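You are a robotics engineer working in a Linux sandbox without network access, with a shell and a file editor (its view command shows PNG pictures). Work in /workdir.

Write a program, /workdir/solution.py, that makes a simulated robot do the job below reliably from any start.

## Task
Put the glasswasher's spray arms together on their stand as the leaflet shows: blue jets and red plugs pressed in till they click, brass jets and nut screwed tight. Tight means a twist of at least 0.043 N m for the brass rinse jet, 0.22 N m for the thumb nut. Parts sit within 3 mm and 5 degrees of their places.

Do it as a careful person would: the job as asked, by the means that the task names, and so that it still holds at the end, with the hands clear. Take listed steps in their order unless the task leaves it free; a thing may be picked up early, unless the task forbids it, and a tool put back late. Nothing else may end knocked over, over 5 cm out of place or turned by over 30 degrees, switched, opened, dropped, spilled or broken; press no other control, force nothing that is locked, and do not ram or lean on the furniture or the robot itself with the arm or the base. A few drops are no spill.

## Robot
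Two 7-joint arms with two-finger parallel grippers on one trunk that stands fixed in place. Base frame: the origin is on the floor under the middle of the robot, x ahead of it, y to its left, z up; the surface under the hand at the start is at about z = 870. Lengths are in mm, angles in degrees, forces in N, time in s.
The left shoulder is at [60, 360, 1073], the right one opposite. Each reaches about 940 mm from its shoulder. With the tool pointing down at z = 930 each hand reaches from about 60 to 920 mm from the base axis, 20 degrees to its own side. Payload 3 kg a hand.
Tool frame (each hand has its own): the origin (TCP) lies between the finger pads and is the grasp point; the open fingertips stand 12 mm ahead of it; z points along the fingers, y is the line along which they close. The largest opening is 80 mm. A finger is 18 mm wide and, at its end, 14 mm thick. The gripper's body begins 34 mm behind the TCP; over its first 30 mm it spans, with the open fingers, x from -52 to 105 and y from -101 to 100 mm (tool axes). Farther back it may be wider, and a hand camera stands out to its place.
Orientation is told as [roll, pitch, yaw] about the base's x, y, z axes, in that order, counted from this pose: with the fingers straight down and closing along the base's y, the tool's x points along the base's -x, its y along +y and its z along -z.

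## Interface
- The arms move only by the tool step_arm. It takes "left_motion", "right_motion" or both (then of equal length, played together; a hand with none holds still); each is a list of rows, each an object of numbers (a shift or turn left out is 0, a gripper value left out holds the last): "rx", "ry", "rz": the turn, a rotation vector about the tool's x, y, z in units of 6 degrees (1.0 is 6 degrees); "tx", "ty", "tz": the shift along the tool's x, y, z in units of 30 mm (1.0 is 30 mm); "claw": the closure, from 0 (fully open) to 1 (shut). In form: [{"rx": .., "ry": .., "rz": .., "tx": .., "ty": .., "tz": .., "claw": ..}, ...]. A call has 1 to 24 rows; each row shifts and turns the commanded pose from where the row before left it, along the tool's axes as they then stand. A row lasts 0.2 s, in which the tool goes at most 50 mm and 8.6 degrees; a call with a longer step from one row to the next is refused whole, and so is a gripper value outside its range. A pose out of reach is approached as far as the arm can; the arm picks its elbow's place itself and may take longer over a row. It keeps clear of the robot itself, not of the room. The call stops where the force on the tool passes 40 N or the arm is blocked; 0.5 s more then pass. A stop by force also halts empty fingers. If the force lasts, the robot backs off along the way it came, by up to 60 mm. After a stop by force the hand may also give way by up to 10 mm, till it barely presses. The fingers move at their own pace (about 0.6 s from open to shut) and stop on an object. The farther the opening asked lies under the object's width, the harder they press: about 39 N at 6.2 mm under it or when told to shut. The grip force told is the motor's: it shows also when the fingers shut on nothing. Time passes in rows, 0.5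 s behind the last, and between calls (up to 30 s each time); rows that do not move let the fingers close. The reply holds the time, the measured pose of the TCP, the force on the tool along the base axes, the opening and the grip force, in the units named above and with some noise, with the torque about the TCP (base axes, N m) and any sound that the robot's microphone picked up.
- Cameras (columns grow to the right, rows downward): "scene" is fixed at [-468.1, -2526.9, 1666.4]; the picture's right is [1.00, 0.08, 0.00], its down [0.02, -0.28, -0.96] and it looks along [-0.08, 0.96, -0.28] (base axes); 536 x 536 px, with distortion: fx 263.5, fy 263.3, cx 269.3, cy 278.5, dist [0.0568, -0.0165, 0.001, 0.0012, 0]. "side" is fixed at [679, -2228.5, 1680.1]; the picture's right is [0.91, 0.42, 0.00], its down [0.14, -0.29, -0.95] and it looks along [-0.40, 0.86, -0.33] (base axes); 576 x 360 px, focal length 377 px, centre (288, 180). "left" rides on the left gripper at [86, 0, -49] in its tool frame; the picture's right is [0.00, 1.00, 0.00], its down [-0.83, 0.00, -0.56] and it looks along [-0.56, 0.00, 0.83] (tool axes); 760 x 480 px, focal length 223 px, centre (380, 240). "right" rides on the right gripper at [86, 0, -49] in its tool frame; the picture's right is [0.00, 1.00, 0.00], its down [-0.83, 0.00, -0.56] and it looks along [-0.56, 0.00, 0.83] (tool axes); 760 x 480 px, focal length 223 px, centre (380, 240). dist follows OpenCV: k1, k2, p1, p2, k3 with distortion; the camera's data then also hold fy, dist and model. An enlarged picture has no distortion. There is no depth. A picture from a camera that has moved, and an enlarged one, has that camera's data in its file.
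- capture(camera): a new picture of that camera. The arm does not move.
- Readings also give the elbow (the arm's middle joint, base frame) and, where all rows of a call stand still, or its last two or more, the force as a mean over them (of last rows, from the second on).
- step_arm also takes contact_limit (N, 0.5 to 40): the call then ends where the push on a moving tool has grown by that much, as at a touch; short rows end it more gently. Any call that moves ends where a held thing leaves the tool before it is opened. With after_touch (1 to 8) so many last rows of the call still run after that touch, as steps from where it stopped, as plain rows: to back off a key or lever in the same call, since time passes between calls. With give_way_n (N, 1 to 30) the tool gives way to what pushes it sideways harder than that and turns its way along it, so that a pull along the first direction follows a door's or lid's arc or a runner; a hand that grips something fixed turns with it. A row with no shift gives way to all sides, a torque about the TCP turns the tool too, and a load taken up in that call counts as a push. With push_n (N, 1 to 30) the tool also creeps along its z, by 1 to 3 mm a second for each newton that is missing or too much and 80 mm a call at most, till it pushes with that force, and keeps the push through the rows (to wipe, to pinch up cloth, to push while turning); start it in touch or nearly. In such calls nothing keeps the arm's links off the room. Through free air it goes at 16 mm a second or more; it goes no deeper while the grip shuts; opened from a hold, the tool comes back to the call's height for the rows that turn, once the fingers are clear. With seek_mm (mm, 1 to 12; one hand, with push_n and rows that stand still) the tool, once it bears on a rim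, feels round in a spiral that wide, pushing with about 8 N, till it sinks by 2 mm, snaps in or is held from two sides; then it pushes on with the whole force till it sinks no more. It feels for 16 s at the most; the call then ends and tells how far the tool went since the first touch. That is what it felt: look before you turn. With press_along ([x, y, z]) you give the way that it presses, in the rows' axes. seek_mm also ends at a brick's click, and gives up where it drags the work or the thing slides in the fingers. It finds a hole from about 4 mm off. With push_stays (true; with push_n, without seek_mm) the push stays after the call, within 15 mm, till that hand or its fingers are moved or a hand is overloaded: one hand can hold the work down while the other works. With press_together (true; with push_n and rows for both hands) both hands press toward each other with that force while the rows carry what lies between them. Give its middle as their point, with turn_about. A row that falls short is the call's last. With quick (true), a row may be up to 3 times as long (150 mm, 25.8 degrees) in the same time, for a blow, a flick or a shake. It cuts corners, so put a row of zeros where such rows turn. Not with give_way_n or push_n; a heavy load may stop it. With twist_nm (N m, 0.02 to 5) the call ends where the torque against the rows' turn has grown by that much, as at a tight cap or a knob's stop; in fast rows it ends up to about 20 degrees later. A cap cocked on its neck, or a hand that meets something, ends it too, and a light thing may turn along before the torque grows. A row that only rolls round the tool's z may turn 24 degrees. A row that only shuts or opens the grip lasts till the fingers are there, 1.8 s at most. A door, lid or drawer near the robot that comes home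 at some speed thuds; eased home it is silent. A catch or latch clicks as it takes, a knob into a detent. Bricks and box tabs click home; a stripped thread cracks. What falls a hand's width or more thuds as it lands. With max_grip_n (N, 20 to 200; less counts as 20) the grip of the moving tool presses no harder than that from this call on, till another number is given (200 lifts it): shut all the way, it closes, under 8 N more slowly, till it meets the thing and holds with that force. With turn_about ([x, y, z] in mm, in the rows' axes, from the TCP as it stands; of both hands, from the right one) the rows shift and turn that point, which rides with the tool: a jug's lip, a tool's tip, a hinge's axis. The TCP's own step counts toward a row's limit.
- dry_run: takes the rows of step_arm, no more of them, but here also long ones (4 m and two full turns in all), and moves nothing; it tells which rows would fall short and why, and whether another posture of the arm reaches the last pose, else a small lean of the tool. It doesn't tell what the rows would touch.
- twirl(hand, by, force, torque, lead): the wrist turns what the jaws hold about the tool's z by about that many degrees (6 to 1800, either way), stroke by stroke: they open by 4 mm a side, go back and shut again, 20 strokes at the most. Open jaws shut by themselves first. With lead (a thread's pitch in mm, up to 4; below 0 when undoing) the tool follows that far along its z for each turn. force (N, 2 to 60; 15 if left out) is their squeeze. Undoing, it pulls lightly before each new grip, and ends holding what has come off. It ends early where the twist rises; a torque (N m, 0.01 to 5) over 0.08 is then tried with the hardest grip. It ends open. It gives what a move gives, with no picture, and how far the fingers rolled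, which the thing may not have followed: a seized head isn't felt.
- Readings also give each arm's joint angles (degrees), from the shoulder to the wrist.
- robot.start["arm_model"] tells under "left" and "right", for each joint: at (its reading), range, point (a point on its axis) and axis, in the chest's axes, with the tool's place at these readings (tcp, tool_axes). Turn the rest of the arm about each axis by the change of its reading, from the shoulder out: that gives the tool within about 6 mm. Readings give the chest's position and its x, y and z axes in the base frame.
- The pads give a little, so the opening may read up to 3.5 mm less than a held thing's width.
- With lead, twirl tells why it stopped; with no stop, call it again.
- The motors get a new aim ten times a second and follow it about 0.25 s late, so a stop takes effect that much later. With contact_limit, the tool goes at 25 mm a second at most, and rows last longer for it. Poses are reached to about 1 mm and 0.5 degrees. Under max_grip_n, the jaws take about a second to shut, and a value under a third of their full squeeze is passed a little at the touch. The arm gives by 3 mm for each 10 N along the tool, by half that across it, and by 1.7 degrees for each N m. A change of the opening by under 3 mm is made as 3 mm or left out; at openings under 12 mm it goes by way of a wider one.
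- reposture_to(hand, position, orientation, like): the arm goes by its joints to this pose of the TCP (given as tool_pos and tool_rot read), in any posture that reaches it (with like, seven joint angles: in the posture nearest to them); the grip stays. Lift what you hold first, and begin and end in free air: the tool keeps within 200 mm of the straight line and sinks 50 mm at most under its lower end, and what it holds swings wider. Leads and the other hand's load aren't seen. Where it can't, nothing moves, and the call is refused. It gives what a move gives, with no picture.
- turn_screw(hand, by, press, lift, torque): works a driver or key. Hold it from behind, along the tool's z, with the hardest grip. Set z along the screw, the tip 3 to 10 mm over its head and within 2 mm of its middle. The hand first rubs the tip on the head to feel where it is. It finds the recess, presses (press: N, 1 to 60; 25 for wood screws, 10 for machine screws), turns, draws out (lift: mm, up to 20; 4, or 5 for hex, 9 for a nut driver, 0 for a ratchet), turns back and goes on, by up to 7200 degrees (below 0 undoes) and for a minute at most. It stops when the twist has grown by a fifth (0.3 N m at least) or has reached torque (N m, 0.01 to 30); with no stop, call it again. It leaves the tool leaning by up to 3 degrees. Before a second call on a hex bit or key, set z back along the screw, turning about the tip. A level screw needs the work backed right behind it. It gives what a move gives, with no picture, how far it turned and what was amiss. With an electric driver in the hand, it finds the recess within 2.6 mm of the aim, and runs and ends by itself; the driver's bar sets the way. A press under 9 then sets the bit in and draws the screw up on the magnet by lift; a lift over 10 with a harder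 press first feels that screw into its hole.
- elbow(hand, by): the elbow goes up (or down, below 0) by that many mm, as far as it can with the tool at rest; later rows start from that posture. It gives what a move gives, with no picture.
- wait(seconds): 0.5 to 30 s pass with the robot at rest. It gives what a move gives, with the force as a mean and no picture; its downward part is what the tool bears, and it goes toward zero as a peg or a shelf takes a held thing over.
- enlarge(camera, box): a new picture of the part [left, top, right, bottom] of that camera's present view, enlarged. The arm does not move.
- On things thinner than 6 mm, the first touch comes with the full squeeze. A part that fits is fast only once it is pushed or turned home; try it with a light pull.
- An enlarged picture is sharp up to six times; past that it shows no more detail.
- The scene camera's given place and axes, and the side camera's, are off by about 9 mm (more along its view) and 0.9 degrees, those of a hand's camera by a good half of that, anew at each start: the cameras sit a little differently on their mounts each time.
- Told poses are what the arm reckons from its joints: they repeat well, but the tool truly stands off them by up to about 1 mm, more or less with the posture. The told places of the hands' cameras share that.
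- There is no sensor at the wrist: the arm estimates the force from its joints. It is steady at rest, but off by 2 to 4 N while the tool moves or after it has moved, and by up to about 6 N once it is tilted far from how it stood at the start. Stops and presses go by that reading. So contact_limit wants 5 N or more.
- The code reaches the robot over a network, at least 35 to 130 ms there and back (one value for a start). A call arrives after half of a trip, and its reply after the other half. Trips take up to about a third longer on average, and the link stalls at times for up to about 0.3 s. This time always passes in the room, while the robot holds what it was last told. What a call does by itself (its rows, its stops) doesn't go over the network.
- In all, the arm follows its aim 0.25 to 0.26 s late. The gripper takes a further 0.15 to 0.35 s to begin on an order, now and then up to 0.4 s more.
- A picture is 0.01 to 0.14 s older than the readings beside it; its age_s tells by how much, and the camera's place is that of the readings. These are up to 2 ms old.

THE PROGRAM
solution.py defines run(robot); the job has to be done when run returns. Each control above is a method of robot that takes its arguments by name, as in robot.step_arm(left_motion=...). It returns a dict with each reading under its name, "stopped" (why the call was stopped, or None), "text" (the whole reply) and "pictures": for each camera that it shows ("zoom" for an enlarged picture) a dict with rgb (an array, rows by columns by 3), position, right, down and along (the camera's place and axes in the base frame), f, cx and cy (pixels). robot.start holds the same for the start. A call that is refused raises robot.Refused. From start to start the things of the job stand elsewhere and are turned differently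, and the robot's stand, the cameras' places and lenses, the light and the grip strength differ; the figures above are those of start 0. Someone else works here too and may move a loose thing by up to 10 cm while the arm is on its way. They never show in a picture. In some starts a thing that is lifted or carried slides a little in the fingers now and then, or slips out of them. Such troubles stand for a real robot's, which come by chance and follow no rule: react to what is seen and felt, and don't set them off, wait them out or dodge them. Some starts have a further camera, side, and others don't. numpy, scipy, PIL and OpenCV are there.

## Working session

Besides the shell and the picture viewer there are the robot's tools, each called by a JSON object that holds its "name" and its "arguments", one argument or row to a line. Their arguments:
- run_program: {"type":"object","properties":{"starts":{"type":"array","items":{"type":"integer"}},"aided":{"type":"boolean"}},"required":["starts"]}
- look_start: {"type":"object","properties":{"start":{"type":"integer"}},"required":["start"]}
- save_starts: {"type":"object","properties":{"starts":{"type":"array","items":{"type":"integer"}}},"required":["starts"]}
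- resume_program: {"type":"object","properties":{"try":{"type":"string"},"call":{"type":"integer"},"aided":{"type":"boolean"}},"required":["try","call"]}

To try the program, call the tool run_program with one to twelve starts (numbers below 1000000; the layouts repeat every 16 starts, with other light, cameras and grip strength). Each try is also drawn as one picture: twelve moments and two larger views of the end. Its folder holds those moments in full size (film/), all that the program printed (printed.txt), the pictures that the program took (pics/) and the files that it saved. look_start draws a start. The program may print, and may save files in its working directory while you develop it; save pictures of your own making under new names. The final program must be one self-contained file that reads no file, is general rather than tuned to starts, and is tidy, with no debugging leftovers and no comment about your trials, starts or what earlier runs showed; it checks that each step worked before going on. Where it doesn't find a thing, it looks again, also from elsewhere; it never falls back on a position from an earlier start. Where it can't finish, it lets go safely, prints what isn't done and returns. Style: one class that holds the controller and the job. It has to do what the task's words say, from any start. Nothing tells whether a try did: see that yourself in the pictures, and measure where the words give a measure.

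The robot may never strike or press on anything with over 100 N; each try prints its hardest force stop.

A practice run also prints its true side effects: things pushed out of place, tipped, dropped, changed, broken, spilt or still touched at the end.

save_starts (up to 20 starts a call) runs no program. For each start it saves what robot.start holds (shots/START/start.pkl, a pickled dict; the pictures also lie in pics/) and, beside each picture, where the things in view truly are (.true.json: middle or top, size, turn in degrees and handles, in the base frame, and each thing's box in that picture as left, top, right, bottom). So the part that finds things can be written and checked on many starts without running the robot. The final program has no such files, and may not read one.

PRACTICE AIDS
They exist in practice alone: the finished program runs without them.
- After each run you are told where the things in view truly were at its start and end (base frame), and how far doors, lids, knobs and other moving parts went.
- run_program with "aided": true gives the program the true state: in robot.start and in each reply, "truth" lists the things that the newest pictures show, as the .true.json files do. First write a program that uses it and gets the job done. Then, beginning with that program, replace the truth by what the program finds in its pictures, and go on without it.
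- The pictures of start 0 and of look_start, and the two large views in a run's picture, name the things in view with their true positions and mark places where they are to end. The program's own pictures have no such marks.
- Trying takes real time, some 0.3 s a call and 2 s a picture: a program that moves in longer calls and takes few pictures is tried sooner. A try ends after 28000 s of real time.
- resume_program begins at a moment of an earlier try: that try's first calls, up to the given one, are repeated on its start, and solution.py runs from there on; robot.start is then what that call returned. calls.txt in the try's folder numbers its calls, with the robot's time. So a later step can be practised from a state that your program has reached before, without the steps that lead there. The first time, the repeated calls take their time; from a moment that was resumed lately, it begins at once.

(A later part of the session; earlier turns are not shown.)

```bash
cd /workdir && cat src/a_*.py src/b_*.py
```

```text
"""Assemble the glasswasher's spray arms on their stand, in the order of the leaflet.

The hand cameras find the parts by fitting models of them to the edges in the pictures. Grips and
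paths are planned on a height map of the bench, and each step is checked before the next one.

Lengths are in mm and angles in degrees. The jaws always close level, so a hand's pose is
(x, y, z, pitch, yaw). A body is a record of a model and its 4 x 4 frame.
"""
from functools import partial
from types import SimpleNamespace as Record

import cv2
import numpy as np
from numpy.linalg import inv, norm
from scipy.spatial.transform import Rotation


# ---------------------------------------------------------------- geometry

def rigid(x=0, y=0, z=0, rx=0, ry=0, rz=0):
    """Frames made of a shift and a rotation vector. The arguments may be arrays."""
    values = np.stack(np.broadcast_arrays(x, y, z, rx, ry, rz), -1).astype(float)
    flat = values.reshape(-1, 6)
    frames = np.tile(np.eye(4), (len(flat), 1, 1))
    frames[:, :3, :3] = Rotation.from_rotvec(flat[:, 3:], degrees=True).as_matrix()
    frames[:, :3, 3] = flat[:, :3]
    return frames.reshape(values.shape[:-1] + (4, 4))


def rotate(frames, vectors):
    return vectors @ np.swapaxes(frames[..., :3, :3], -1, -2)


def carry(frames, points):
    return rotate(frames, points) + frames[..., None, :3, 3]


def unit(vectors):
    return vectors / (norm(vectors, axis=-1, keepdims=True) + 1e-9)


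def dot(a, b):
    return (a * b).sum(-1)


def wrap(angle, period=360):
    return (angle + period / 2) % period - period / 2


def heading(vectors):
    return np.degrees(np.arctan2(vectors[..., 1], vectors[..., 0]))


def tilt(frame):
    """The angle between a frame's z and the vertical."""
    return np.degrees(np.arccos(np.clip(frame[2, 2], -1, 1)))


def span(low, high, step):
    return np.linspace(low, high, max(2, int(np.ceil((high - low) / step)) + 1))


def around(reach, step):
    return np.arange(-round(reach / step), round(reach / step) + 1) * step


def grid(*axes):
    """All combinations of the given values, one row for each axis."""
    return np.array(np.meshgrid(*axes, indexing='ij'), float).reshape(len(axes), -1)


def perimeter(polygon, step):
    corners = np.array(polygon, float)
    return np.vstack([np.linspace(a, b, int(norm(b - a) / step) + 1, endpoint=False)
                      for a, b in zip(corners, np.roll(corners, -1, 0))])


def thin(rows, most):
    return rows[np.linspace(0, len(rows) - 1, min(most, len(rows))).astype(int)]


def tool_frame(poses):
    x, y, z, pitch, yaw = np.moveaxis(np.asarray(poses, float), -1, 0)
    return rigid(x, y, z, rz=yaw) @ rigid(ry=pitch + 180)


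def raised(pose, height):
    return pose + np.array([0, 0, height, 0, 0])


# ---------------------------------------------------------------- models

def circles(profile, step):
    """Points and tangents of the circles about z that pass through the given (r, z)."""
    r, z, angle = np.array([(r, z, angle) for r, z in profile for angle in np.linspace(
        0, 2 * np.pi, int(2 * np.pi * r / step) + 1, endpoint=False)]).T
    return np.c_[r * np.cos(angle), r * np.sin(angle), z, -np.sin(angle), np.cos(angle), 0 * z]


def lathe(profile, x=0, faint=()):
    """A turned solid. Its (r, z) profile runs anticlockwise; faint corners show no edge."""
    profile = np.array(profile, float)
    radius, bottom, top = profile[:, 0].max(), profile[:, 1].min(), profile[:, 1].max()
    section = np.zeros((int((top - bottom + 2) * 10), int((radius + 1) * 10)), np.uint8)
    cv2.fillPoly(section, [np.rint((profile - [0, bottom - 1]) * 10).astype(np.int32)], 1)
    spacing = np.sqrt(radius) / 2.5
    flanks = [(r0 + (r1 - r0) * t, z0 + (z1 - z0) * t, (r1 - r0) / (z1 - z0))
              for (r0, z0), (r1, z1) in zip(profile, profile[1:]) if z1 > z0
              for t in span(0.15, 0.85, spacing / (z1 - z0))]
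    rims = circles([corner for i, corner in enumerate(profile) if corner[0] and i not in faint], spacing)
    return Record(at=np.array([x, 0, 0.0]), profile=profile, radius=radius, bottom=bottom, top=top,
                  section=cv2.erode(section, np.ones((5, 5), np.uint8)) > 0,
                  rims=rims, flanks=np.array(flanks), surface=circles(perimeter(profile, 0.7), 0.7)[:, :3])


def model(lathes=(), blocks=(), lines=(), **traits):
    """A thing made of turned solids, blocks (two corners) and drawn lines (two ends)."""
    faces = [grid(span(low[0], high[0], 0.7), span(low[1], high[1], 0.7), [low[2], high[2]]).T
             for low, high in blocks if lathes]
    marks = [np.r_[a + t * (b - a), unit(b - a)] for a, b in np.array(lines, float) for t in span(0, 1, 0.1)]
    return Record(**traits, lathes=lathes, blocks=np.array(blocks, float), lines=np.reshape(marks, (-1, 6)),
                  surface=np.vstack([np.empty((0, 3))] + [s.surface + s.at for s in lathes] + faces))


def crown(shape, most, solids=slice(None)):
    """The edges round the tops of a model's solids, which show from anywhere above."""
    return thin(np.vstack([s.rims[s.rims[:, 2] == s.top] + np.r_[s.at, 0, 0, 0] for s in shape.lathes[solids]]), most)


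def head_of(kind):
    """A part without its stem, which a socket hides."""
    profile = kind.lathes[0].profile
    return model([lathe([(0, 0), *profile[profile[:, 1] >= 0][1:]])], band=kind.band) if kind.stem else kind


def with_insert(shape, kind, socket):
    """An arm's model with one more jet or plug in it."""
    head = lathe(head_of(kind).lathes[0].profile + [0, kind.seat], socket, faint=(1,))
    return model([*shape.lathes, head], shape.blocks, band=shape.band)


def body(shape, frame):
    return Record(model=shape, frame=frame)


def changed(record, **values):
    return Record(**{**vars(record), **values})


def position(thing):
    return thing.frame[:3, 3]


def middle(part):
    """The middle of the band by which a part is gripped."""
    return position(part) + part.frame[:3, 2] * np.mean(part.model.band)


def askew(part):
    """Tell whether a part neither stands nor lies squarely."""
    return abs(wrap(tilt(part.frame), 90)) > 5


def leaning(tilts, headings):
    """Turns that lean z by each of the tilts toward each of the headings."""
    by, toward = grid(tilts, headings)
    return rigid(rz=toward) @ rigid(ry=by)


def sockets(profile, radii):
    return [lathe(profile, side * radius, faint=(0, 1)) for radius in radii for side in (1, -1)]


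def hub(bore, chamfer, radius, height):
    return lathe([(bore, 0), (radius, 0), (radius, height), (chamfer, height),
                  (bore, height + bore - chamfer)], faint=(0,))


UPRIGHT, INVERTED, LYING = leaning([0], [0]), leaning([180], [0]), leaning([90], range(0, 360, 15))
ANY_STANCE = (UPRIGHT, INVERTED, LYING, leaning((20, 40, 65, 115, 140, 160), range(0, 360, 45)))
EITHER_END_UP = (UPRIGHT, LYING[:12], leaning([22], range(0, 360, 45)))
FLAT = (UPRIGHT, leaning([15], range(0, 360, 90)))
ANY_HEADING = (rigid(rz=np.arange(0, 180, 1.5)),)
ANY_COLOUR = [((0, 0, 0), (360, 1, 9))]


def kind_of(name, lathes, blocks=(), count=1, vivid=True, stances=ANY_STANCE, stem=0, arm=None, proud=0,
            twist=None, **traits):
    """A kind of part.

    colours  ranges of hue (shifted by 30 degrees, so that red does not wrap), saturation and value
    vivid    whether the colour alone gives it away
    least    the likeness from which it counts as found
    band     the heights between which it is gripped
    seat     the height of its origin when it is home, over the board or over its arm's underside
    stem     how far it reaches into its socket; these lie at radii along its arm
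    proud    how far over its seat it rests until it is pressed or screwed home
    slack    how far over that it may be let go
    twist    how it is screwed tight
    """
    return model(lathes, blocks, name=name, count=count, vivid=vivid, stances=stances, stem=stem, arm=arm,
                 proud=proud, twist=twist, radius=lathes[0].radius, **traits)


STAND = model([lathe([(0, 0), (65, 0), (65, 12.8), (61, 16.9), (0, 16.9)]),
               lathe([(0, 16.9), (22, 16.9), (20, 40), (0, 40)]),
               lathe([(0, 40), (8, 40), (8, 107.5), (6.6, 109.4), (3.9, 109.4), (3.9, 125), (2.8, 127.4),
                      (0, 127.4)], faint=(1, 4))],
              name='stand', colours=[((242, 0.35, 0), (262, 0.75, 1.9))], band=(110, 127.4), top=127.4)
RING = kind_of('white ring', [hub(8.5, 9.5, 18, 8)], colours=[((0, 0, 1.6), (360, 0.2, 9))], vivid=False,
               least=0.55, stances=FLAT, band=(0, 8), seat=40, slack=55)
WIDE_ARM = kind_of('wide arm', [hub(8.3, 9.9, 22.9, 22.2)]
                   + sockets([(4.3, 16), (8.5, 16), (8.5, 23.2), (5.3, 23.2), (4.3, 22.3)], (45.5, 75.5, 105.5))
                   + sockets([(6.7, 16), (11, 16), (11, 23.2), (7.6, 23.2), (6.7, 22.3)], (136,)),
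                   [((-151, -14, 0), (-20, 14, 16)), ((20, -14, 0), (151, 14, 16))], colours=ANY_COLOUR,
                   vivid=False, least=0.42, stances=ANY_HEADING, band=(0, 22.2), seat=48, slack=45, lever=121)
BLUE_JET = kind_of('blue jet', [lathe([(0, -6), (3.2, -6), (4.1, -4.9), (4.1, 0), (7.5, 0), (7.5, 10), (4, 13.5),
                                       (0, 13.5)])], count=6,
                   colours=[((236, 0.585, 0.6), (262, 1, 9)), ((236, 0.7, 0.15), (266, 1, 9))], least=0.33,
                   band=(0, 10), seat=23.2, stem=6, arm=WIDE_ARM, radii=(45.5, 75.5, 105.5), proud=1, slack=2.5)
PLUG = kind_of('red plug', [lathe([(0, -6), (5.6, -6), (6.5, -4.9), (6.5, 0), (10.5, 0), (10.5, 8.8), (9, 10.4),
                                   (0, 10.4)])], count=2, colours=[((20, 0.6, 0.5), (41, 1, 9))], least=0.35,
               band=(0, 8.8), seat=23.2, stem=6, arm=WIDE_ARM, radii=(136,), proud=1, slack=2.5)
SLEEVE = kind_of('green sleeve', [hub(8.5, 9.5, 13.5, 22)], colours=[((135, 0.38, 0.1), (195, 1, 9))], least=0.42,
                 stances=EITHER_END_UP, band=(0, 22), seat=70.2, slack=25)
NARROW_ARM = kind_of('narrow arm', [hub(8.5, 10, 17, 16)]
                     + sockets([(4.35, 12), (7.5, 12), (7.5, 18.7), (5, 18.7), (4.35, 18)], (62, 132)),
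                     [((-145, -8, 0), (-15, 8, 12)), ((15, -8, 0), (145, 8, 12))], colours=ANY_COLOUR,
                     vivid=False, least=0.45, stances=ANY_HEADING, band=(0, 16), seat=92.2, slack=8, lever=97)
BRASS_JET = kind_of('brass jet', [lathe([(0, -5.5), (3, -5.5), (4, -4.3), (4, 0), (7.5, 0), (7.5, 10), (4, 13.5),
                                         (0, 13.5)])], count=4, colours=[((42, 0.47, 0.15), (92, 1, 9))], least=0.33,
                    band=(0, 10), seat=18.7, stem=5.5, arm=NARROW_ARM, radii=(62, 132), proud=4, slack=0.2,
                    twist=dict(force=15, torque=0.07, lead=1.25))
WASHER = kind_of('washer', [lathe([(4.5, 0), (14, 0), (14, 3), (4.5, 3)], faint=(0,))],
                 colours=[((0, 0, 0.6), (360, 0.3, 9))], vivid=False, least=0.58, stances=FLAT, band=(0, 3),
                 seat=109.4, slack=6)
NUT = kind_of('thumb nut', [lathe([(4.35, 0), (10.5, 0), (10.5, 6), (17, 6), (17, 18), (4.35, 18)])],
              colours=[((0, 0, 0), (360, 0.5, 0.7))], least=0.24, band=(6, 18), seat=112.4, proud=7.6, slack=4,
              twist=dict(force=20, torque=0.3, lead=1.25))
LEAFLET_ORDER = (RING, WIDE_ARM, BLUE_JET, PLUG, SLEEVE, NARROW_ARM, BRASS_JET, WASHER, NUT)
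ARMS = (WIDE_ARM, NARROW_ARM)

# Blocks on the board as (x from, x to, y from, y to, top), relative to the foot of the stand.
TABLE_TOP, HOLDER_TOP = -8, 9
HOLDERS = ((54, 76, -300, -150), (-1, 21, 150, 260), (54, 76, 150, 260), (-5, 25, 285, 315), (50, 80, 285, 315),
           (-6, 16, -136, -114), (-3, 13, -258, -242))
BOARD = ((-90, 178, -360, 360, 0), *((*holder, HOLDER_TOP) for holder in HOLDERS))
PINS = ((-3, 13, -133, -117, 17), (1, 9, -254, -246, 16))
# The bench round the board holds bottles, cloths and plates. The hands stay over these blocks.
KEEP_OUT = ((185, 700, -900, -325, 285), (270, 700, -900, 900, 55), (330, 700, -900, 900, 260),
            (-250, 700, 440, 900, 30))
LEAFLET_LEAN, LEAFLET_HEIGHT = 31, 268


# ---------------------------------------------------------------- the robot's shape

SIDES = {'left': 1, 'right': -1}
CAMERA_MOUNT = rigid(86, 0, -49, ry=-34.17) @ rigid(rz=90)
PAD_HALF_WIDTH, PAD_TOP, PAD_TIP, FULL_OPENING = 8.75, -5.3, 12.3, 80


def extrusion(polygon, low, high, step, jaw=False):
    """Points of an (x, z) outline drawn out along y. A last column tells how they move with the jaws."""
    points = np.array([(x, y, z, jaw) for x, z in perimeter(polygon, step) for y in span(low, high, step)])
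    return np.vstack([points, points * [1, -1, 1, -1]])


def rectangle(x0, x1, z0, z1):
    return (x0, z0), (x1, z0), (x1, z1), (x0, z1)


FINGERS = np.vstack([
    extrusion(rectangle(-PAD_HALF_WIDTH, PAD_HALF_WIDTH, PAD_TOP, PAD_TIP), 0, 14.2, 2.5, True),
    extrusion(rectangle(-7, 7, -22, -10), 11, 18, 4, True),
    extrusion(rectangle(-8, 8, -34, -20), 12, 25, 4, True)])
HAND = np.vstack([
    extrusion([(-15, -34), (15, -34), (26, -90), (-26, -90)], 0, 88, 9),
    extrusion([(-17, -46), (17, -46), (26, -90), (-26, -90)], 94, 99, 9),
    extrusion(rectangle(-52, -30, -84, -46), 0, 15, 9),
    extrusion([(72, -54), (93, -40), (105, -57), (84, -72)], 0, 18, 9)])


def jaws(opening):
    """The hand as its own camera sees it, with the edges of the pads as lines."""
    inner, half = opening / 2, PAD_HALF_WIDTH
    blocks = [((-9.5, inner - 0.3, -6), (9.5, inner + 15, 13)), ((-11, inner + 6, -34), (11, inner + 28, -5))]
    lines = [((half, inner + 9.4, -4), (half, inner + 9.4, 7)),
             ((1 - half, inner + 8.4, PAD_TOP), (half - 1, inner + 8.4, PAD_TOP)),
             ((-half, inner + 1.5, PAD_TOP), (-half, inner + 7, PAD_TOP)),
             ((half, inner + 3, PAD_TOP), (half, inner + 8, PAD_TOP)),
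             ((half, inner + 2, 9.3), (half, inner + 8, 9.3))]
    blocks, lines = (np.vstack([pairs, np.multiply(pairs, [1, -1, 1])]) for pairs in (blocks, lines))
    return model(blocks=[*blocks, ((-17, -101, -90), (17, 101, -33))]), model(lines=lines)


def posture(hand, poses):
    """The arm with its elbow up: its room to the nearest limit, and points on its wrist and forearm."""
    def across(vectors, axes):
        return unit(vectors - axes * dot(vectors, axes)[..., None])

    frames, shoulder = tool_frame(poses), np.array([60, 360 * SIDES[hand], 1073])
    axis = frames[..., :3, 2]
    flange = frames[..., :3, 3] - 207 * axis
    forearm = unit(flange - shoulder)
    for _ in range(4):
        inward = -across(forearm, axis)
        wrist = flange + 88 * inward
        line, reach = unit(wrist - shoulder), norm(wrist - shoulder, axis=-1)
        bend = np.arccos(np.clip((reach ** 2 + 393 ** 2 - 327 ** 2) / (2 * 393 * reach), -1, 1))[..., None] + 0.21
        forearm = line * np.cos(bend) - across(np.array([0, 0, 1.0]), line) * np.sin(bend)
    hinge, azimuth = np.cross(inward, axis), heading(line)
    joint5 = np.degrees(np.arccos(np.clip(dot(hinge, unit(np.cross(line, [0, 0, 1.0]))), -1, 1)))
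    joint6 = np.degrees(np.arctan2(-dot(forearm, inward), dot(forearm, axis)))
    joint7 = np.degrees(np.arctan2(dot(inward, frames[..., :3, 1]), dot(inward, frames[..., :3, 0])))
    nominal = poses[..., 4] - azimuth
    joint7 = SIDES[hand] * (nominal + wrap(joint7 - nominal))
    room = np.min([708 - reach, reach - 270, 115 - joint5, 2 * (joint6 - 10), joint7 + 197, 107 - joint7], 0)
    centres = ([flange + step * axis for step in (-20, 30, 75)]
               + [wrist + side * hinge - back * forearm for side in (-70, 0, 70) for back in (0, 60)]
               + [wrist - back * forearm for back in (120, 180, 240, 300)])
    return room, np.stack(centres, -2)


# ---------------------------------------------------------------- pictures
# Frames are given in the camera's axes here; view.room and view.tool lead there.

def project(view, points):
    return points[..., :2] / np.maximum(points[..., 2:], 1) * view.focal + view.centre


def back_project(view, pixels, level):
    """The points of the room, at this height, that the pixels show."""
    camera = inv(view.room)
    rays = rotate(camera, np.c_[(pixels - view.centre) / view.focal, np.ones(len(pixels))])
    return camera[:3, 3] + rays * (level - camera[2, 3]) / np.minimum(rays[:, 2:], -0.05)


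def sample(image, pixels):
    """The nearest pixels' values; outside the picture, those of its border."""
    column = np.clip(pixels[..., 0] + 0.5, 0, image.shape[1] - 1).astype(int)
    row = np.clip(pixels[..., 1] + 0.5, 0, image.shape[0] - 1).astype(int)
    return image[row, column]


def in_sight(view, points, others):
    """Tell which points lie in the picture and are hidden by none of the other bodies."""
    pixels = project(view, points)
    seen = (points[:, 2] > 20) & ((pixels > 3) & (pixels < np.array(view.soft.shape[1::-1]) - 4)).all(1)
    for other in others:
        back = inv(other.frame)
        index = np.flatnonzero(seen)
        start = carry(back, points[index])
        way, length = unit(back[:3, 3] - start), norm(points[index], axis=1)
        for corners in other.model.blocks:
            hits = (corners[:, None] - start) / (way + 1e-12)
            enter, leave = hits.min(0).max(1), hits.max(0).min(1)
            seen[index[np.minimum(leave, length) > np.maximum(enter, 0) + 0.5]] = False
        for solid in other.model.lathes:
            size = np.hypot(solid.radius, (solid.top - solid.bottom) / 2)
            offset = solid.at + [0, 0, (solid.top + solid.bottom) / 2] - start
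            along = dot(offset, way)
            near = (dot(offset, offset) - along ** 2 < size ** 2) & (along > -size) & (along < length)
            steps = np.maximum(along[near, None] + np.linspace(-size, size, 48), 0)
            x, y, z = np.moveaxis(start[near, None] + way[near, None] * steps[..., None] - solid.at, -1, 0)
            inside = sample(solid.section, np.stack([np.hypot(x, y), z - solid.bottom + 1], -1) * 10)
            seen[index[near][inside.any(1)]] = False
    return seen


def outline(view, shape, frame, others, most=400, streaks=False):
    """The visible edges of a model, as rows of a point and a tangent in the model's own axes.

    With streaks, the lines along its round faces that light and shade follow take their place.
    """
    edges = [shape.lines]
    for solid in shape.lathes:
        eye = inv(frame)[:3, 3] - solid.at
        r, z, slope = solid.flanks.T
        cosine = (r + slope * (eye[2] - z)) / (np.hypot(eye[0], eye[1]) + 1e-6)
        own = [] if streaks else [solid.rims]
        for side in span(-0.8, 0.8, 0.3) if streaks else (1, -1):
            angle = np.arctan2(eye[1], eye[0]) + side * np.arccos(np.clip(cosine, -1, 1))
            c, s = np.cos(angle), np.sin(angle)
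            own.append(np.c_[r * c, r * s, z, slope * c, slope * s, np.ones_like(z)][abs(cosine) < 1])
        edges.append(np.vstack(own) + np.r_[solid.at, 0, 0, 0])
    edges = np.vstack(edges)
    edges = thin(edges[in_sight(view, carry(frame, edges[:, :3]), [])], 2 * most)
    return thin(edges[in_sight(view, carry(frame, edges[:, :3]), [body(shape, frame), *others])], most)


def image_edges(view, edges, frames):
    """Where the edges fall in the picture, and their directions there."""
    points, tangents = carry(frames, edges[:, :3]), rotate(frames, edges[:, 3:])
    return project(view, points), unit(tangents[..., :2] * points[..., 2:] - points[..., :2] * tangents[..., 2:])


def edge_field(view, blur):
    """The direction of the picture's edges at this scale, as a doubled angle of length 0 to 1."""
    blur = 2 ** (round(2 * np.log2(max(blur, 0.7))) / 2)
    if blur not in view.fields:
        smooth = cv2.GaussianBlur(view.soft, (0, 0), 0.6 * blur)
        dx, dy = (cv2.Sobel(smooth, -1, *axis, scale=1 / 8) for axis in ((1, 0), (0, 1)))
        xx, yy, xy = ((a * b).sum(2) for a, b in ((dx, dx), (dy, dy), (dx, dy)))
        field = np.dstack([yy - xx, -2 * xy]) / (xx + yy + 25 / (1 + 0.36 * blur ** 2))[..., None]
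        field = cv2.GaussianBlur(field, (0, 0), 0.6 * blur)
        field[[0, -1]] = field[:, [0, -1]] = 0
        view.fields[blur] = field
    return view.fields[blur]


def agreement(view, edges, frames, blur):
    """How well the picture's edges follow a model's in each of the frames: 1 at best."""
    pixels, ways = image_edges(view, edges, frames)
    field, (c, s) = sample(edge_field(view, blur), pixels), np.moveaxis(ways, -1, 0)
    return (field[..., 0] * (c * c - s * s) + field[..., 1] * 2 * c * s).sum(-1) / max(len(edges), 12)


def colour_mask(view, shape, scale=2):
    """The pixels of a kind's colour, with the gaps that highlights leave at this scale filled in."""
    size = 2 * int(max(1.7 * scale, 3)) + 1
    if (shape.name, size) not in view.masks:
        mask = np.max([cv2.inRange(view.hsv, *colour) for colour in shape.colours], 0)
        mask = cv2.morphologyEx(mask, cv2.MORPH_CLOSE, cv2.getStructuringElement(cv2.MORPH_ELLIPSE, (size, size)))
        view.masks[shape.name, size] = np.pad(mask[1:-1, 1:-1] > 0, 1)
    return view.masks[shape.name, size]


def nearest_edges(view, pixels, normals, window):
    """Search along the normals for the picture's edges; give their places and their strength."""
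    offsets = around(window + 1, 0.5)
    across = np.c_[-normals[:, 1], normals[:, 0]]
    profile = 0
    for side in (-1.5, 0, 1.5):
        spots = (pixels + side * across)[:, None] + normals[:, None] * offsets[:, None]
        profile += cv2.remap(view.soft, spots.astype(np.float32), None, cv2.INTER_LINEAR,
                             borderMode=cv2.BORDER_REPLICATE) / 3
    slope = norm(profile[:, 2:] - profile[:, :-2], axis=2)
    before, here, after, offsets = slope[:, :-2], slope[:, 1:-1], slope[:, 2:], offsets[2:-2]
    peaks = here * ((here > before) & (here >= after))
    best = np.arange(len(pixels)), np.argmax(peaks * np.exp(-1.5 * (offsets / window) ** 2), 1)
    a, b, c = before[best], here[best], after[best]
    offset = offsets[best[1]] + 0.5 * np.clip((a - c) / (2 * (a - 2 * b + c) - 1e-6), -0.5, 0.5)
    return pixels + normals * offset[:, None], np.clip((peaks[best] - 3) / 10, 0, 1)


def sighting(view, shape, place, others):
    """A model in a picture. place gives its frame from the values that are to be found."""
    return Record(view=view, model=shape, place=place, others=others)


def edges_of(seen, values, most=400):
    return outline(seen.view, seen.model, seen.place(values), seen.others, most)


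def pixels_per_mm(seen, edges, values):
    return seen.view.focal / np.median(carry(seen.place(values), edges[:, :3])[:, 2])


def best_of(seen, guess, trials, tolerance):
    """Of the trial values (columns) near a guess, those that agree best with the picture."""
    edges = edges_of(seen, guess, 100)
    if not len(edges):
        return guess
    blur = tolerance * pixels_per_mm(seen, edges, guess)
    return trials[:, agreement(seen.view, edges, seen.place(trials), blur).argmax()]


def fit(sightings, guess, spread, start=None, windows=(7, 5, 3.5, 2.5)):
    """The values that lay the models' edges on the pictures', held to the guess within spread."""
    guess = np.array(guess, float)
    values = guess if start is None else start
    stiffness = 4 / np.array(spread, float) ** 2
    nudges = np.c_[np.zeros(len(guess)), 0.01 * np.eye(len(guess))]
    for window in windows:
        matches = []
        for seen in sightings:
            edges = edges_of(seen, values)
            if len(edges):
                pixels, ways = image_edges(seen.view, edges, seen.place(values))
                normals = ways[:, ::-1] * [1, -1]
                matches.append((seen, edges[:, :3], normals, *nearest_edges(seen.view, pixels, normals, window)))
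        for _ in range(3):
            curvature, gradient = np.diag(stiffness), stiffness * (values - guess)
            for seen, points, normals, targets, strength in matches:
                pixels = project(seen.view, carry(seen.place(values[:, None] + nudges), points))
                errors = dot(pixels - targets, normals)
                slopes = (errors[1:] - errors[0]) / 0.01
                weighted = slopes * strength / (1 + (3 * errors[0] / window) ** 2)
                curvature, gradient = curvature + weighted @ slopes.T, gradient + weighted @ errors[0]
            values = values - np.linalg.solve(curvature, gradient)
    return values


def quality(seen, values):
    """The share of a model's visible edges that the picture shows at their place."""
    edges = edges_of(seen, values)
    return agreement(seen.view, edges, seen.place(values), 0.15 * pixels_per_mm(seen, edges, values)) if len(edges) else 0


# ---------------------------------------------------------------- finding parts
# From here on a part's frame is given in the axes of the room, or of the tool while it is held.

def refit(view, axes, part, others, spread, trials=None, tolerance=1.5):
    """Shift and turn a part about its middle till it fits a view. Gives it anew, with a score."""
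    pivot = rigid(*middle(part))
    seen = sighting(view, part.model, lambda v: axes @ pivot @ rigid(*v) @ inv(pivot) @ part.frame, others)
    values = np.zeros(6) if trials is None else best_of(seen, np.zeros(6), trials, tolerance)
    scale = view.focal / max((axes @ pivot)[2, 3], 20)
    values = fit([seen], np.zeros(6), spread, values, np.clip(scale * np.array([2, 1.2, 0.7, 0.4]), 2, 12))
    return changed(part, frame=inv(axes) @ seen.place(values), score=quality(seen, values))


def surest(parts):
    return max(parts, key=lambda part: part.score, default=None)


def track(view, axes, part, others, spread, trials, tolerance):
    """Refit a part both from where it was and from the best of the trials. The better fit counts."""
    return surest(refit(view, axes, part, others, spread, *search) for search in ((), (trials, tolerance)))


def scale_at(view, frame):
    return view.focal / max((view.room @ frame)[2, 3], 20)


def coverage(view, part, shifts):
    """How well a part's silhouette covers the patch of its colour under each shift: about 1 at best."""
    points = carry(view.room @ part.frame, part.model.surface)
    centre, scale = points.mean(0), scale_at(view, part.frame)
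    cells = np.rint(project(view, centre + 0.92 * (points - centre)) / (0.8 * scale))
    cells = np.unique(cells @ [1, 1j]).view(float).reshape(-1, 2) * 0.8 * scale
    moves = project(view, centre + rotate(view.room, shifts)) - project(view, centre)
    hits = (2.0 * sample(colour_mask(view, part.kind, scale), cells + moves[:, None]) - 0.9).sum(1)
    return np.maximum(hits, 0) * unit(centre)[2] ** 2 / (6 * part.kind.radius ** 2)


def streakiness(view, part):
    """How well light and shade follow a part's round faces: 0 to 2."""
    frame = view.room @ part.frame
    return 1 + agreement(view, outline(view, part.model, frame, [], 100, True), frame, 0.3 * scale_at(view, part.frame))


def evidence(view, part, others):
    """The length of the picture's edges that a part accounts for, in lengths of its circumference."""
    frame, scale = view.room @ part.frame, scale_at(view, part.frame)
    edges = outline(view, part.model, frame, others)
    cells = np.rint(image_edges(view, edges, frame)[0] / (1.5 * scale))
    edges = edges[np.unique(cells @ [1, 1j], return_index=True)[1]]
    return max(agreement(view, edges, frame, 0.15 * scale), 0) * len(edges) / (5 * part.kind.radius)


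def first_guesses(view, kind, stances, point, reach):
    """The likeliest few of these stances, each shifted to where it suits the view best."""
    pixel, scale = project(view, carry(view.room, point[None])), scale_at(view, rigid(*point))
    shifts = back_project(view, pixel + scale * grid(*[around(reach, 1.25)] * 2).T, point[2]) - point
    shape, moves, guesses = head_of(kind) if stances is UPRIGHT else kind, rigid(*shifts.T), []
    for stance in stances:
        part = Record(kind=kind, model=shape, frame=rigid(*point) @ stance @ rigid(z=-np.mean(kind.band)),
                      fitted=False, stagings=0)
        edges = outline(view, shape, view.room @ part.frame, [], 70) if kind.vivid else crown(kind, 70)
        scores = agreement(view, edges, view.room @ moves @ part.frame, scale)
        if kind.vivid:
            scores = (1 + scores) * coverage(view, part, shifts)
        part.frame = moves[scores.argmax()] @ part.frame
        part.score = scores.max() * (streakiness(view, part) if kind.vivid else 1)
        guesses.append(part)
    return sorted(guesses, key=lambda part: -part.score)[:5 if kind.vivid else 2]


def likeness(view, part, others):
    """How surely a view shows a part just so."""
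    if part.kind.vivid:
        return 0.5 * np.sqrt(evidence(view, part, others)) * coverage(view, part, np.zeros((1, 3)))[0] * streakiness(view, part)
    tops = carry(view.room @ part.frame, crown(part.model, 70)[:, :3] * [0.9, 0.9, 1] + [0, 0, 0.5])
    shown = in_sight(view, tops, others) & sample(colour_mask(view, part.kind), project(view, tops))
    return part.score * shown.mean() ** 0.3
```

```bash
cd /workdir && cat src/c_*.py src/d_*.py
```

```text
# ---------------------------------------------------------------- the job

VIEWPOINTS = (20, 215, 0), (-170, 200, 0), (20, 330, -90), (-30, 60, 50), (-20, 0, -90)
HOVER = 45
EYE_HEIGHT = 60
RELEASE = 8
DETOUR = 10
PATIENCE = 10
PAD_GIVE = 1.2
WORK_HEADING = 90
MAP_CORNER, MAP_SHAPE = np.array([0, -800]), (1600, 1250)
LINK_UNDERSIDE = np.array([(0, 0, -52)] + [(40 * np.cos(a), 40 * np.sin(a), -36) for a in np.arange(8) * np.pi / 4])


def height(relief, points):
    return sample(relief, points[..., :2] - MAP_CORNER)


def headroom(relief, points):
    return (points[..., 2] - height(relief, points)).min(-1)


def stamp_blocks(relief, blocks, origin):
    for x0, x1, y0, y1, top in blocks:
        (c0, r0), (c1, r1) = np.rint(np.maximum(origin[:2] + [[x0, y0], [x1, y1]] - MAP_CORNER, 0)).astype(int)
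        relief[r0:r1 + 1, c0:c1 + 1] = np.maximum(relief[r0:r1 + 1, c0:c1 + 1], origin[2] + top)


def stamp_points(relief, points):
    column, row = np.clip(np.rint(points[:, :2] - MAP_CORNER), 0, np.array(MAP_SHAPE[::-1]) - 1).astype(int).T
    np.maximum.at(relief, (row, column), points[:, 2].astype(np.float32))


def spread_jaws(points, opening):
    """The hand's points in the tool's axes at these openings."""
    return points[:, :3] + points[:, 3:] * [0, 0.5, 0] * np.asarray(opening)[..., None, None]


def motion_rows(frames):
    """The rows of step_arm that lead from each frame to the next."""
    steps = inv(frames[:-1]) @ frames[1:]
    values = np.c_[steps[:, :3, 3] / 30, Rotation.from_matrix(steps[:, :3, :3]).as_rotvec(degrees=True) / 6]
    return [dict(zip(('tx', 'ty', 'tz', 'rx', 'ry', 'rz'), row)) for row in values.tolist()]


def side_of(y):
    return 'left' if y > 0 else 'right'


def cheapest(plans):
    return min((plan for plan in plans if plan and plan.cost < np.inf), key=lambda plan: plan.cost, default=None)


def centre_of(part):
    solid = part.kind.lathes[0]
    return position(part) + part.frame[:3, 2] * (solid.top + solid.bottom) / 2


def purchase(part, poses):
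    """How well the pads would cover a part's band from these poses: 0 to 1."""
    low, high = part.kind.band
    band = position(part) + span(low, high, (high - low) / 10)[:, None] * part.frame[:3, 2]
    x, _, z = np.moveaxis(carry(inv(tool_frame(poses)), band), -1, 0)
    inside = np.min([PAD_HALF_WIDTH - abs(x), z - PAD_TOP, PAD_TIP - z], 0)
    return np.minimum(np.clip(inside / min(2.5, (high - low) / 4), 0, 1).mean(-1) * max((high - low) / 13, 1), 1)


def upright_pitch(held):
    """The pitch of the hand at which the part that it holds stands upright."""
    return np.degrees(np.arctan2(held.frame[0, 2], -held.frame[2, 2]))


def gripped(grip):
    """The part as a grip will hold it, centred and squared by the jaws."""
    part = changed(grip.part, frame=inv(tool_frame(grip.pose)) @ grip.part.frame)
    axis, centre = part.frame[:3, 2], centre_of(part)
    turn = np.degrees(np.cross(axis, unit(axis * ([0, 1, 0] if abs(axis[1]) > 0.7 else [1, 0, 1]))))
    flip = 180 * (part.kind.stances is EITHER_END_UP and axis[2] > 0)
    frame = rigid(*centre * [1, 0, 1], ry=flip) @ rigid(0, 0, 0, *turn) @ rigid(*-centre) @ part.frame
    return changed(part, model=part.kind, frame=frame, hand=grip.hand, width=grip.width, square=grip.square,
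                   socket=None, misses=0)


class Job:
    """Controls the robot and does the job. A step that goes wrong raises RuntimeError."""

    def __init__(self, robot):
        self.robot = robot
        self.readings = dict(robot.start)
        self.yaws = {hand: robot.start[hand + '_tool_rot'][2] for hand in SIDES}
        self.mounts = {hand: CAMERA_MOUNT for hand in SIDES}  # how the cameras sit on the hands
        self.offsets = {hand: np.zeros(3) for hand in SIDES}  # what brings the two arms' readings together
        self.whites = {hand: np.median(robot.start['pictures'][hand]['rgb'], (0, 1)) * 0.6 for hand in SIDES}
        self.bench = self.stand = self.leaflet = self.map = None
        self.calibrated = self.finished = False
        self.parts = []  # on the bench or on the stand
        self.held = None  # the part in the jaws
        self.pending = None  # the part that is in its place, but not yet found to be home
        self.done = []  # the kinds of the parts that are home
        self.dead_ends = []  # poses at which something went wrong
        self.phantoms = []  # places at which a closer look showed no part

    # ------------------------------------------------------------ controls and readings

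    def command(self, name, **arguments):
        try:
            reply = getattr(self.robot, name)(**arguments)
        except self.robot.Refused as refusal:
            raise RuntimeError(f'{name} was refused: {refusal}') from refusal
        self.readings.update(reply)
        return reply

    def pose(self, hand):
        _, pitch, yaw = self.readings[hand + '_tool_rot']
        return np.r_[self.readings[hand + '_tool_pos'] + self.offsets[hand], pitch,
                     self.yaws[hand] + wrap(yaw - self.yaws[hand])]

    def tool(self, hand):
        return tool_frame(self.pose(hand)) @ rigid(rx=-self.readings[hand + '_tool_rot'][0])

    def camera(self, hand):
        return self.tool(hand) @ self.mounts[hand]

    def opening(self, hand):
        return self.readings[hand + '_gripper_width']

    def joints(self, hand):
        return self.readings[hand + '_joint angles']

    def set_jaws(self, hand, opening):
        self.command('step_arm', **{hand + '_motion': [{'claw': float(np.clip(1 - opening / FULL_OPENING, 0, 1))}]})

    def glide(self, hand, *stops, step=40.0, **limits):
        """Move in straight lines through the stops. Gives the last reply, which may tell of a stop."""
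        poses = [self.pose(hand)]
        for stop in stops:
            change = stop - poses[-1]
            count = int(max(norm(change[:3]) / step, norm(change[3:]) / 8)) + 1
            poses += list(np.linspace(poses[-1], stop, count + 1)[1:])
        last = norm((poses[-1] - poses[-2])[:3])
        if last > 8:
            poses.insert(-1, poses[-1] + (poses[-2] - poses[-1]) * 3 / last)
        rows = motion_rows(np.array([self.tool(hand), *tool_frame(poses[1:])]))
        for first in range(0, len(rows), 24):
            reply = self.command('step_arm', **{hand + '_motion': rows[first:first + 24]}, **limits)
            yaws = np.array(poses[first:first + 25])[:, 4]
            self.yaws[hand] = yaws[abs(wrap(yaws - self.readings[hand + '_tool_rot'][2])).argmin()]
            if reply['stopped']:
                break
        return reply

    def move(self, hand, *stops, **options):
        """Glide, and make sure that the hand got there."""
        stopped = self.glide(hand, *stops, **options)['stopped']
        if stopped or norm(self.pose(hand) - stops[-1]) > 4:
            self.dead_ends.append(stops[-1])
            raise RuntimeError(f'the {hand} hand did not get through: {stopped or "out of reach"}')

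    # ------------------------------------------------------------ the height map

    def furniture(self):
        """The heights of what loose parts may rest on."""
        relief = np.full(MAP_SHAPE, self.bench[2] + TABLE_TOP, np.float32)
        stamp_blocks(relief, BOARD, self.stand)
        stamp_points(relief, STAND.surface + self.stand)
        return relief

    def chart(self, target=None):
        """Draw up the heights of everything but the part to be gripped, with margins of three widths."""
        relief = self.furniture()
        ground = cv2.erode(relief, np.ones((3, 3)))
        tops = ground.copy()
        stamp_blocks(relief, PINS, self.stand)
        stamp_blocks(relief, KEEP_OUT, self.bench)
        low, high = self.leaflet.model.blocks[0]
        stamp_points(relief, carry(self.leaflet.frame, grid([0], span(low[1], high[1], 0.7),
                                                            span(0, high[2], 1.3)).T))
        for part in self.parts:
            points = part.model.surface
            if part is target:
                points = points[norm(points[:, :2], axis=1) > part.kind.radius + 0.5]
            for heights in (relief, tops)[:1 + part.fitted]:
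                stamp_points(heights, carry(part.frame, points))
        close, near, wide = (cv2.dilate(relief, np.ones((size, size))) for size in (3, 11, 29))
        self.map = Record(ground=ground, tops=tops, close=close, near=near, wide=wide)

    def finger_room(self, poses, opening):
        return headroom(self.map.close, carry(tool_frame(poses), spread_jaws(FINGERS, opening))) - 0.7

    def hand_room(self, poses, opening):
        return headroom(self.map.near, carry(tool_frame(poses), spread_jaws(HAND, opening))) - 3

    def arm_room(self, hand, poses):
        """The room to the arm's limits; below zero also where the wrist or forearm would touch."""
        room, centres = posture(hand, poses)
        points = (centres[..., None, :] + LINK_UNDERSIDE).reshape(*room.shape, -1, 3)
        return np.minimum(room, 5 * (headroom(self.map.wide, points) - 3))

    def in_view(self, poses, target, hover):
        """Tell whether the camera, that much over these poses, has a free line to the target."""
        cameras = (tool_frame(poses) @ CAMERA_MOUNT)[:, :3, 3] + [0, 0, hover]
        line = target + unit(cameras - target)[:, None] * span(24, 100, 4)[:, None]
        return headroom(self.map.close, line) > 0

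    def shortfall(self, poses, *openings):
        """How much higher these poses must be for the hand to touch nothing at any of the openings."""
        rooms = [self.finger_room(poses, opening) for opening in openings]
        return -np.min([*rooms, self.hand_room(poses, openings[-1])], 0)

    def rate(self, hand, poses, hover):
        """The poses with their yaw wound to suit this arm, and what speaks against each.

        That is little room for the arm, there or that much higher, reaching across, or an earlier failure.
        """
        side = SIDES[hand]
        easy = heading(poses[:, :2] - [60, 360 * side]) - 45 * side
        poses = np.c_[poses[:, :4], easy + wrap(poses[:, 4] - easy)]
        room = np.minimum(self.arm_room(hand, poses), self.arm_room(hand, raised(poses, hover)))
        cost = (0.25 * np.maximum(30 - room, 0) + 0.01 * np.maximum(-side * poses[:, 1], 0)
                + 0.01 * abs(poses[:, 4] - easy - 30 * side) + 0.03 * abs(poses[:, 3]))
        for pose in self.dead_ends:
            cost += 15 * (norm((poses - pose) * [1, 1, 0, 2, 1], axis=1) < 25)
        return poses, np.where(room > 0, cost, np.inf)

    # ------------------------------------------------------------ paths

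    def path(self, hand, stops):
        """Poses that take the wrist straight from stop to stop and over all obstacles, or None."""
        poses = [stops[0]]
        for ends in map(np.array, zip(stops, stops[1:])):
            change, axes = ends[1] - ends[0], tool_frame(ends)[:, :3, 2]
            count = 4 * (int(max(norm(change[:2]) / 36, norm(change[3:]) / 7.5)) + 1) + 1
            leg = np.linspace(*ends, count)
            leg[:, :2] += 207 * (tool_frame(leg)[:, :3, 2] - np.linspace(*axes, count))[:, :2]
            poses += list(leg[1:])
        poses = np.array(poses)
        points = [spread_jaws(np.vstack([FINGERS[::3], HAND]), self.opening(hand))]
        if self.held and self.held.hand == hand:
            points.append(carry(self.held.frame, thin(self.held.model.surface, 600)))
        links = (posture(hand, poses)[1][:, :, None] + LINK_UNDERSIDE).reshape(len(poses), -1, 3)
        needed = poses[:, 2] - np.minimum(headroom(self.map.wide, carry(tool_frame(poses), np.vstack(points))) - 14,
                                          headroom(self.map.wide, links) - 3)
        needed[[0, -1]] = np.maximum(needed[[0, -1]], poses[[0, -1], 2])
        levels = np.array([needed[max(i - 3, 0):i + 4].max() for i in range(0, len(poses), 4)])
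        for _ in range(300):
            levels[1:-1] = np.maximum(levels[1:-1], (levels[:-2] + levels[2:]) / 2)
        poses = np.c_[poses[::4, :2], levels, poses[::4, 3:]]
        if levels.max() > self.bench[2] + 380 or self.arm_room(hand, poses).min() < min(
                self.arm_room(hand, stops[0]), 0) - 8:
            return None
        return np.array([poses[0], *poses, poses[-1], stops[-1]])

    def find_path(self, hand, goal):
        """The direct path or a detour nearer the shoulder, whichever the arm can follow."""
        def drawn_in(pose):
            inward = unit([60, 360 * SIDES[hand]] - pose[:2])
            return pose + np.r_[90 * inward, 0, 0, 0]

        start = self.pose(hand)
        upright = (drawn_in(start) + drawn_in(goal)) / 2 * [1, 1, 1, 0, 1]
        for detour in ([], [upright], [drawn_in(start)], [drawn_in(goal)], [drawn_in(start), drawn_in(goal)],
                       [drawn_in(start), upright, drawn_in(goal)]):
            path = self.path(hand, [start, *detour, goal])
            if path is not None:
                rows = motion_rows(np.array([self.tool(hand), *tool_frame(thin(path[1:], 24))]))
                if not any('fall short' in key for key in self.command('dry_run', **{hand + '_motion': rows})):
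                    return path
        return None

    def rest_pose(self, hand):
        return np.array([380, 430 * SIDES[hand], self.bench[2] + 290, 0, 0])

    def travel(self, hand, goal):
        """Take a hand to a pose over the bench, with the other one out of the way."""
        for other in SIDES:
            if other != hand:
                self.rest(other)
        path = self.find_path(hand, goal)
        if path is None and abs(self.joints(hand)[2]) + abs(self.joints(hand)[4]) > 90:
            self.unwind(hand)
            path = self.find_path(hand, goal)
        if path is None:
            self.dead_ends.append(goal)
            raise RuntimeError(f'no free path for the {hand} hand')
        self.move(hand, *path)
        if abs(self.joints(hand)[2]) > 40:
            self.command('elbow', hand=hand, by=200)

    def rest(self, hand):
        """Park a hand beside the work, with its arm in a plain posture."""
        goal = self.rest_pose(hand)
        if norm(self.pose(hand) - goal) > 10:
            path = self.find_path(hand, goal)
            if path is None or self.glide(hand, *path)['stopped'] or abs(self.joints(hand)[2]) > 50:
                self.unwind(hand)

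    def unwind(self, hand):
        """Rise clear of the work and go by the joints to the rest pose, in the posture of the start."""
        goal = self.rest_pose(hand)
        self.glide(hand, raised(self.pose(hand), max(goal[2] - 40 - self.pose(hand)[2], 0)))
        self.command('reposture_to', hand=hand, position=goal[:3].tolist(), orientation=[0, 0, 0],
                     like=list(self.robot.start[hand + '_joint angles']))
        self.yaws[hand] = 0

    # ------------------------------------------------------------ taking pictures

    def view(self, hand, picture):
        """A picture made ready for fitting, with the frames of the room and the tool in its camera's axes.

        The jets and plugs that are home lose their colour, so that they are not taken for loose ones.
        """
        rgb = picture['rgb'].astype(np.float32)
        hsv = cv2.cvtColor(cv2.GaussianBlur(rgb + 1, (0, 0), 1) / np.float32(self.whites[hand]), cv2.COLOR_RGB2HSV)
        hsv[..., 0] = (hsv[..., 0] + 30) % 360
        view = Record(hand=hand, told=self.tool(hand), room=inv(self.camera(hand)), tool=inv(self.mounts[hand]),
                      opening=self.opening(hand), focal=picture['f'],
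                      centre=np.array([picture['cx'], picture['cy']]) - 0.5,
                      soft=cv2.GaussianBlur(16 * np.sqrt(rgb), (0, 0), 0.8), hsv=hsv, fields={}, masks={})
        for part in self.parts:
            for head in part.model.lathes[len(part.kind.lathes):]:
                points = carry(view.room @ part.frame, head.rims[:, :3] * [1.1, 1.1, 1] + head.at)
                if points[:, 2].min() > 10:
                    cv2.fillConvexPoly(hsv, cv2.convexHull(project(view, points).astype(np.int32)), (0, 0, 1))
        return view

    def photograph(self, hand, *regions):
        """An enlarged view that just takes in the regions, each a centre and its reach along x, y and z."""
        corners = np.vstack([centre + grid(*[(-1, 1)] * 3).T * reach for centre, reach in regions])
        whole = self.robot.start['pictures'][hand]
        size = np.array(whole['rgb'].shape[1::-1])
        lens = Record(focal=whole['f'], centre=np.array([whole['cx'], whole['cy']]))
        pixels = np.clip(project(lens, carry(inv(self.camera(hand)), corners)), 0, size)
        half = np.clip((np.ptp(pixels, axis=0) / size).max(), 1 / 6, 1) * size / 2
        centre = np.clip((pixels.min(0) + pixels.max(0)) / 2, half, size - half)
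        box = np.rint(np.r_[centre - half, centre + half]).astype(int).tolist()
        return self.view(hand, self.command('enlarge', camera=hand, box=box)['pictures']['zoom'])

    def scenery(self, view, *left_out):
        """What may hide things in a view, as bodies in the camera's axes."""
        things = [part for part in self.parts if not any(part is other for other in left_out)]
        if self.stand is not None and not any(other is STAND for other in left_out):
            things.append(body(STAND, rigid(*self.stand)))
        bodies = [body(jaws(view.opening)[0], view.tool)] + [body(t.model, view.room @ t.frame) for t in things]
        if self.held and self.held.hand == view.hand and not any(other is self.held for other in left_out):
            bodies.append(body(self.held.model, view.tool @ self.held.frame))
        return bodies

    # ------------------------------------------------------------ finding the stand and calibrating

    def sight_stand(self, view):
        return sighting(view, STAND, lambda at: view.room @ rigid(*at), self.scenery(view, STAND))

    def spot_stand(self, view, level):
        """Seek the stand's blue foot anywhere in a view. Gives the quality of the match and the place."""
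        seen = self.sight_stand(view)
        places = grid(span(350, 950, 5), span(-500, 500, 5), [level])
        foot = circles([(55, 17), (40, 17)], 25)[:, :3]
        share = sample(colour_mask(view, STAND), project(view, carry(seen.place(places), foot))).mean(1)
        guess = places[:, share >= share.max() - 0.05].mean(1)
        guess = best_of(seen, guess, guess[:, None] + grid(around(24, 2), around(24, 2), [0]), 3)
        place = fit([seen], guess, (5, 5, 0.05))
        return share.max() * quality(seen, place), place

    def find_stand(self):
        """Find the stand roughly, in the pictures of the start or else from other directions."""
        level = 870 - TABLE_TOP
        views = [self.view(hand, self.robot.start['pictures'][hand]) for hand in SIDES]
        for turn in (25, -50, 0):
            score, place = max((self.spot_stand(view, level) for view in views), key=lambda found: found[0])
            if score > 0.15:
                self.bench, self.stand = place, place
                self.leaflet = self.leaflet_at(185, 0, -330, 420)
                return
            for hand in SIDES:
                self.move(hand, self.pose(hand) + [-40, 0, 20, 0, turn * SIDES[hand]])
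            views = [self.view(hand, self.command('capture', camera=hand)['pictures'][hand]) for hand in SIDES]
        raise RuntimeError('the stand is not to be seen')

    def calibrate(self):
        """Find how the cameras sit on the hands, from the finger pads and two views each of the stand."""
        pads, stands, sheets = [], [], []
        for hand, side in SIDES.items():
            self.set_jaws(hand, FULL_OPENING)
            for stop in ([-40, 70 * side, 195, -28, -35 * side], [-40, 200 * side, 250, 0, 10 * side]):
                self.travel(hand, np.r_[self.stand, 0, 0] + stop)
                stands.append(self.photograph(hand, (self.stand + [0, 0, 10], (72, 72, 12)),
                                              (self.stand + [0, 0, 125], (12, 12, 12))))
                if stop[3]:
                    sheets.append(self.photograph(hand, (self.stand + [270, 0, 70], (30, 330, 70))))
            pads.append(self.photograph(hand, (self.pose(hand)[:3], (15, 62, 15))))
        self.solve_mounts(pads, stands)
        for view in sheets:
            view.room = inv(view.told @ self.mounts[view.hand])
        self.measure_leaflet(sheets)

    def solve_mounts(self, pads, stands):
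        """Fit both mounts, the stand's place and a small error in each told pose to the views."""
        mount = {'left': slice(0, 6), 'right': slice(6, 12)}
        guess = np.r_[np.zeros(12), self.stand, np.zeros(3 + 3 * len(stands))]
        spread = np.r_[[4, 4, 4, 0.6, 0.6, 0.6] * 2, 20, 20, 0.5, [0.7] * 3, [0.3] * 3 * len(stands)]

        def mount_of(hand, values):
            return CAMERA_MOUNT @ rigid(*values[mount[hand]])

        def pad_sighting(view):
            return sighting(view, jaws(FULL_OPENING)[1], lambda v: inv(mount_of(view.hand, v)), [])

        def stand_sighting(view, error):
            def place(v):
                told = rigid(*(SIDES[view.hand] * v[15:18] - v[error:error + 3])) @ view.told
                return inv(told @ mount_of(view.hand, v)) @ rigid(*v[12:15])

            return sighting(view, STAND, place, self.scenery(view, STAND))

        def search(seen, values, first, offsets, tolerance):
            trials = np.tile(values[:, None], offsets.shape[1])
            trials[first:first + 3] += offsets
            return best_of(seen, values, trials, tolerance)

        values, sightings = guess, []
        for view in pads:
            sightings.append(pad_sighting(view))
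            values = search(sightings[-1], values, mount[view.hand].start, grid(*[around(12, 1)] * 3), 0.7)
        for error, view in zip(range(18, len(guess), 3), stands):
            sightings.append(stand_sighting(view, error))
            values = search(sightings[-1], values, error, grid(around(18, 1.5), around(18, 1.5), around(8, 2)), 1.5)
        values = fit(sightings, guess, spread, values, windows=(7, 7, 5, 3.5, 2.5))
        if min(quality(seen, values) for seen in sightings) < 0.25:
            raise RuntimeError('the cameras could not be calibrated')
        self.mounts = {hand: mount_of(hand, values) for hand in SIDES}
        self.offsets = {hand: side * values[15:18] for hand, side in SIDES.items()}
        self.bench = self.stand = values[12:15]

    def leaflet_at(self, foot, turn, right, left):
        frame = rigid(*self.bench) @ rigid(foot, 0, TABLE_TOP, rz=turn) @ rigid(ry=LEAFLET_LEAN)
        length = LEAFLET_HEIGHT / np.cos(np.radians(LEAFLET_LEAN))
        return body(model(blocks=[((0, right, 0), (3, left, length))]), frame)

    def measure_leaflet(self, views):
        """Find the leaning plane on which two views show the same print, and the sheet's right edge."""
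        greys = [view.soft.mean(2) for view in views]

        def prints(foot, turn, across, up):
            points = carry(self.leaflet_at(foot, turn, 0, 0).frame, grid([0], across, up).T)
            return [sample(grey, project(view, carry(view.room, points))).reshape(len(across), -1)
                    for view, grey in zip(views, greys)]

        def match(foot, turn):
            a, b = (patch - cv2.blur(patch, (5, 5)) for patch in prints(foot, turn, across, span(12, 125, 3)))
            return (2 * a * b).sum(1) / (a * a + b * b + 10).sum(1)

        across = span(-330, 330, 3)
        foot, turn = max(grid(span(170, 290, 2), around(4, 1)).T, key=lambda trial: match(*trial).mean())
        gain = np.r_[0, np.cumsum(match(foot, turn) - 0.25)]
        right, left = np.unravel_index(np.triu(gain - gain[:, None]).argmax(), (len(gain),) * 2)
        if left - right > 80:
            border = across[right] + span(-12, 40, 0.5)
            brightness = prints(foot, turn, border, span(12, 40, 1))[-1].mean(1)
            self.leaflet = self.leaflet_at(foot - 2, turn, border[(brightness[6:] - brightness[:-6]).argmax()] + 1, 420)
        self.chart()
```

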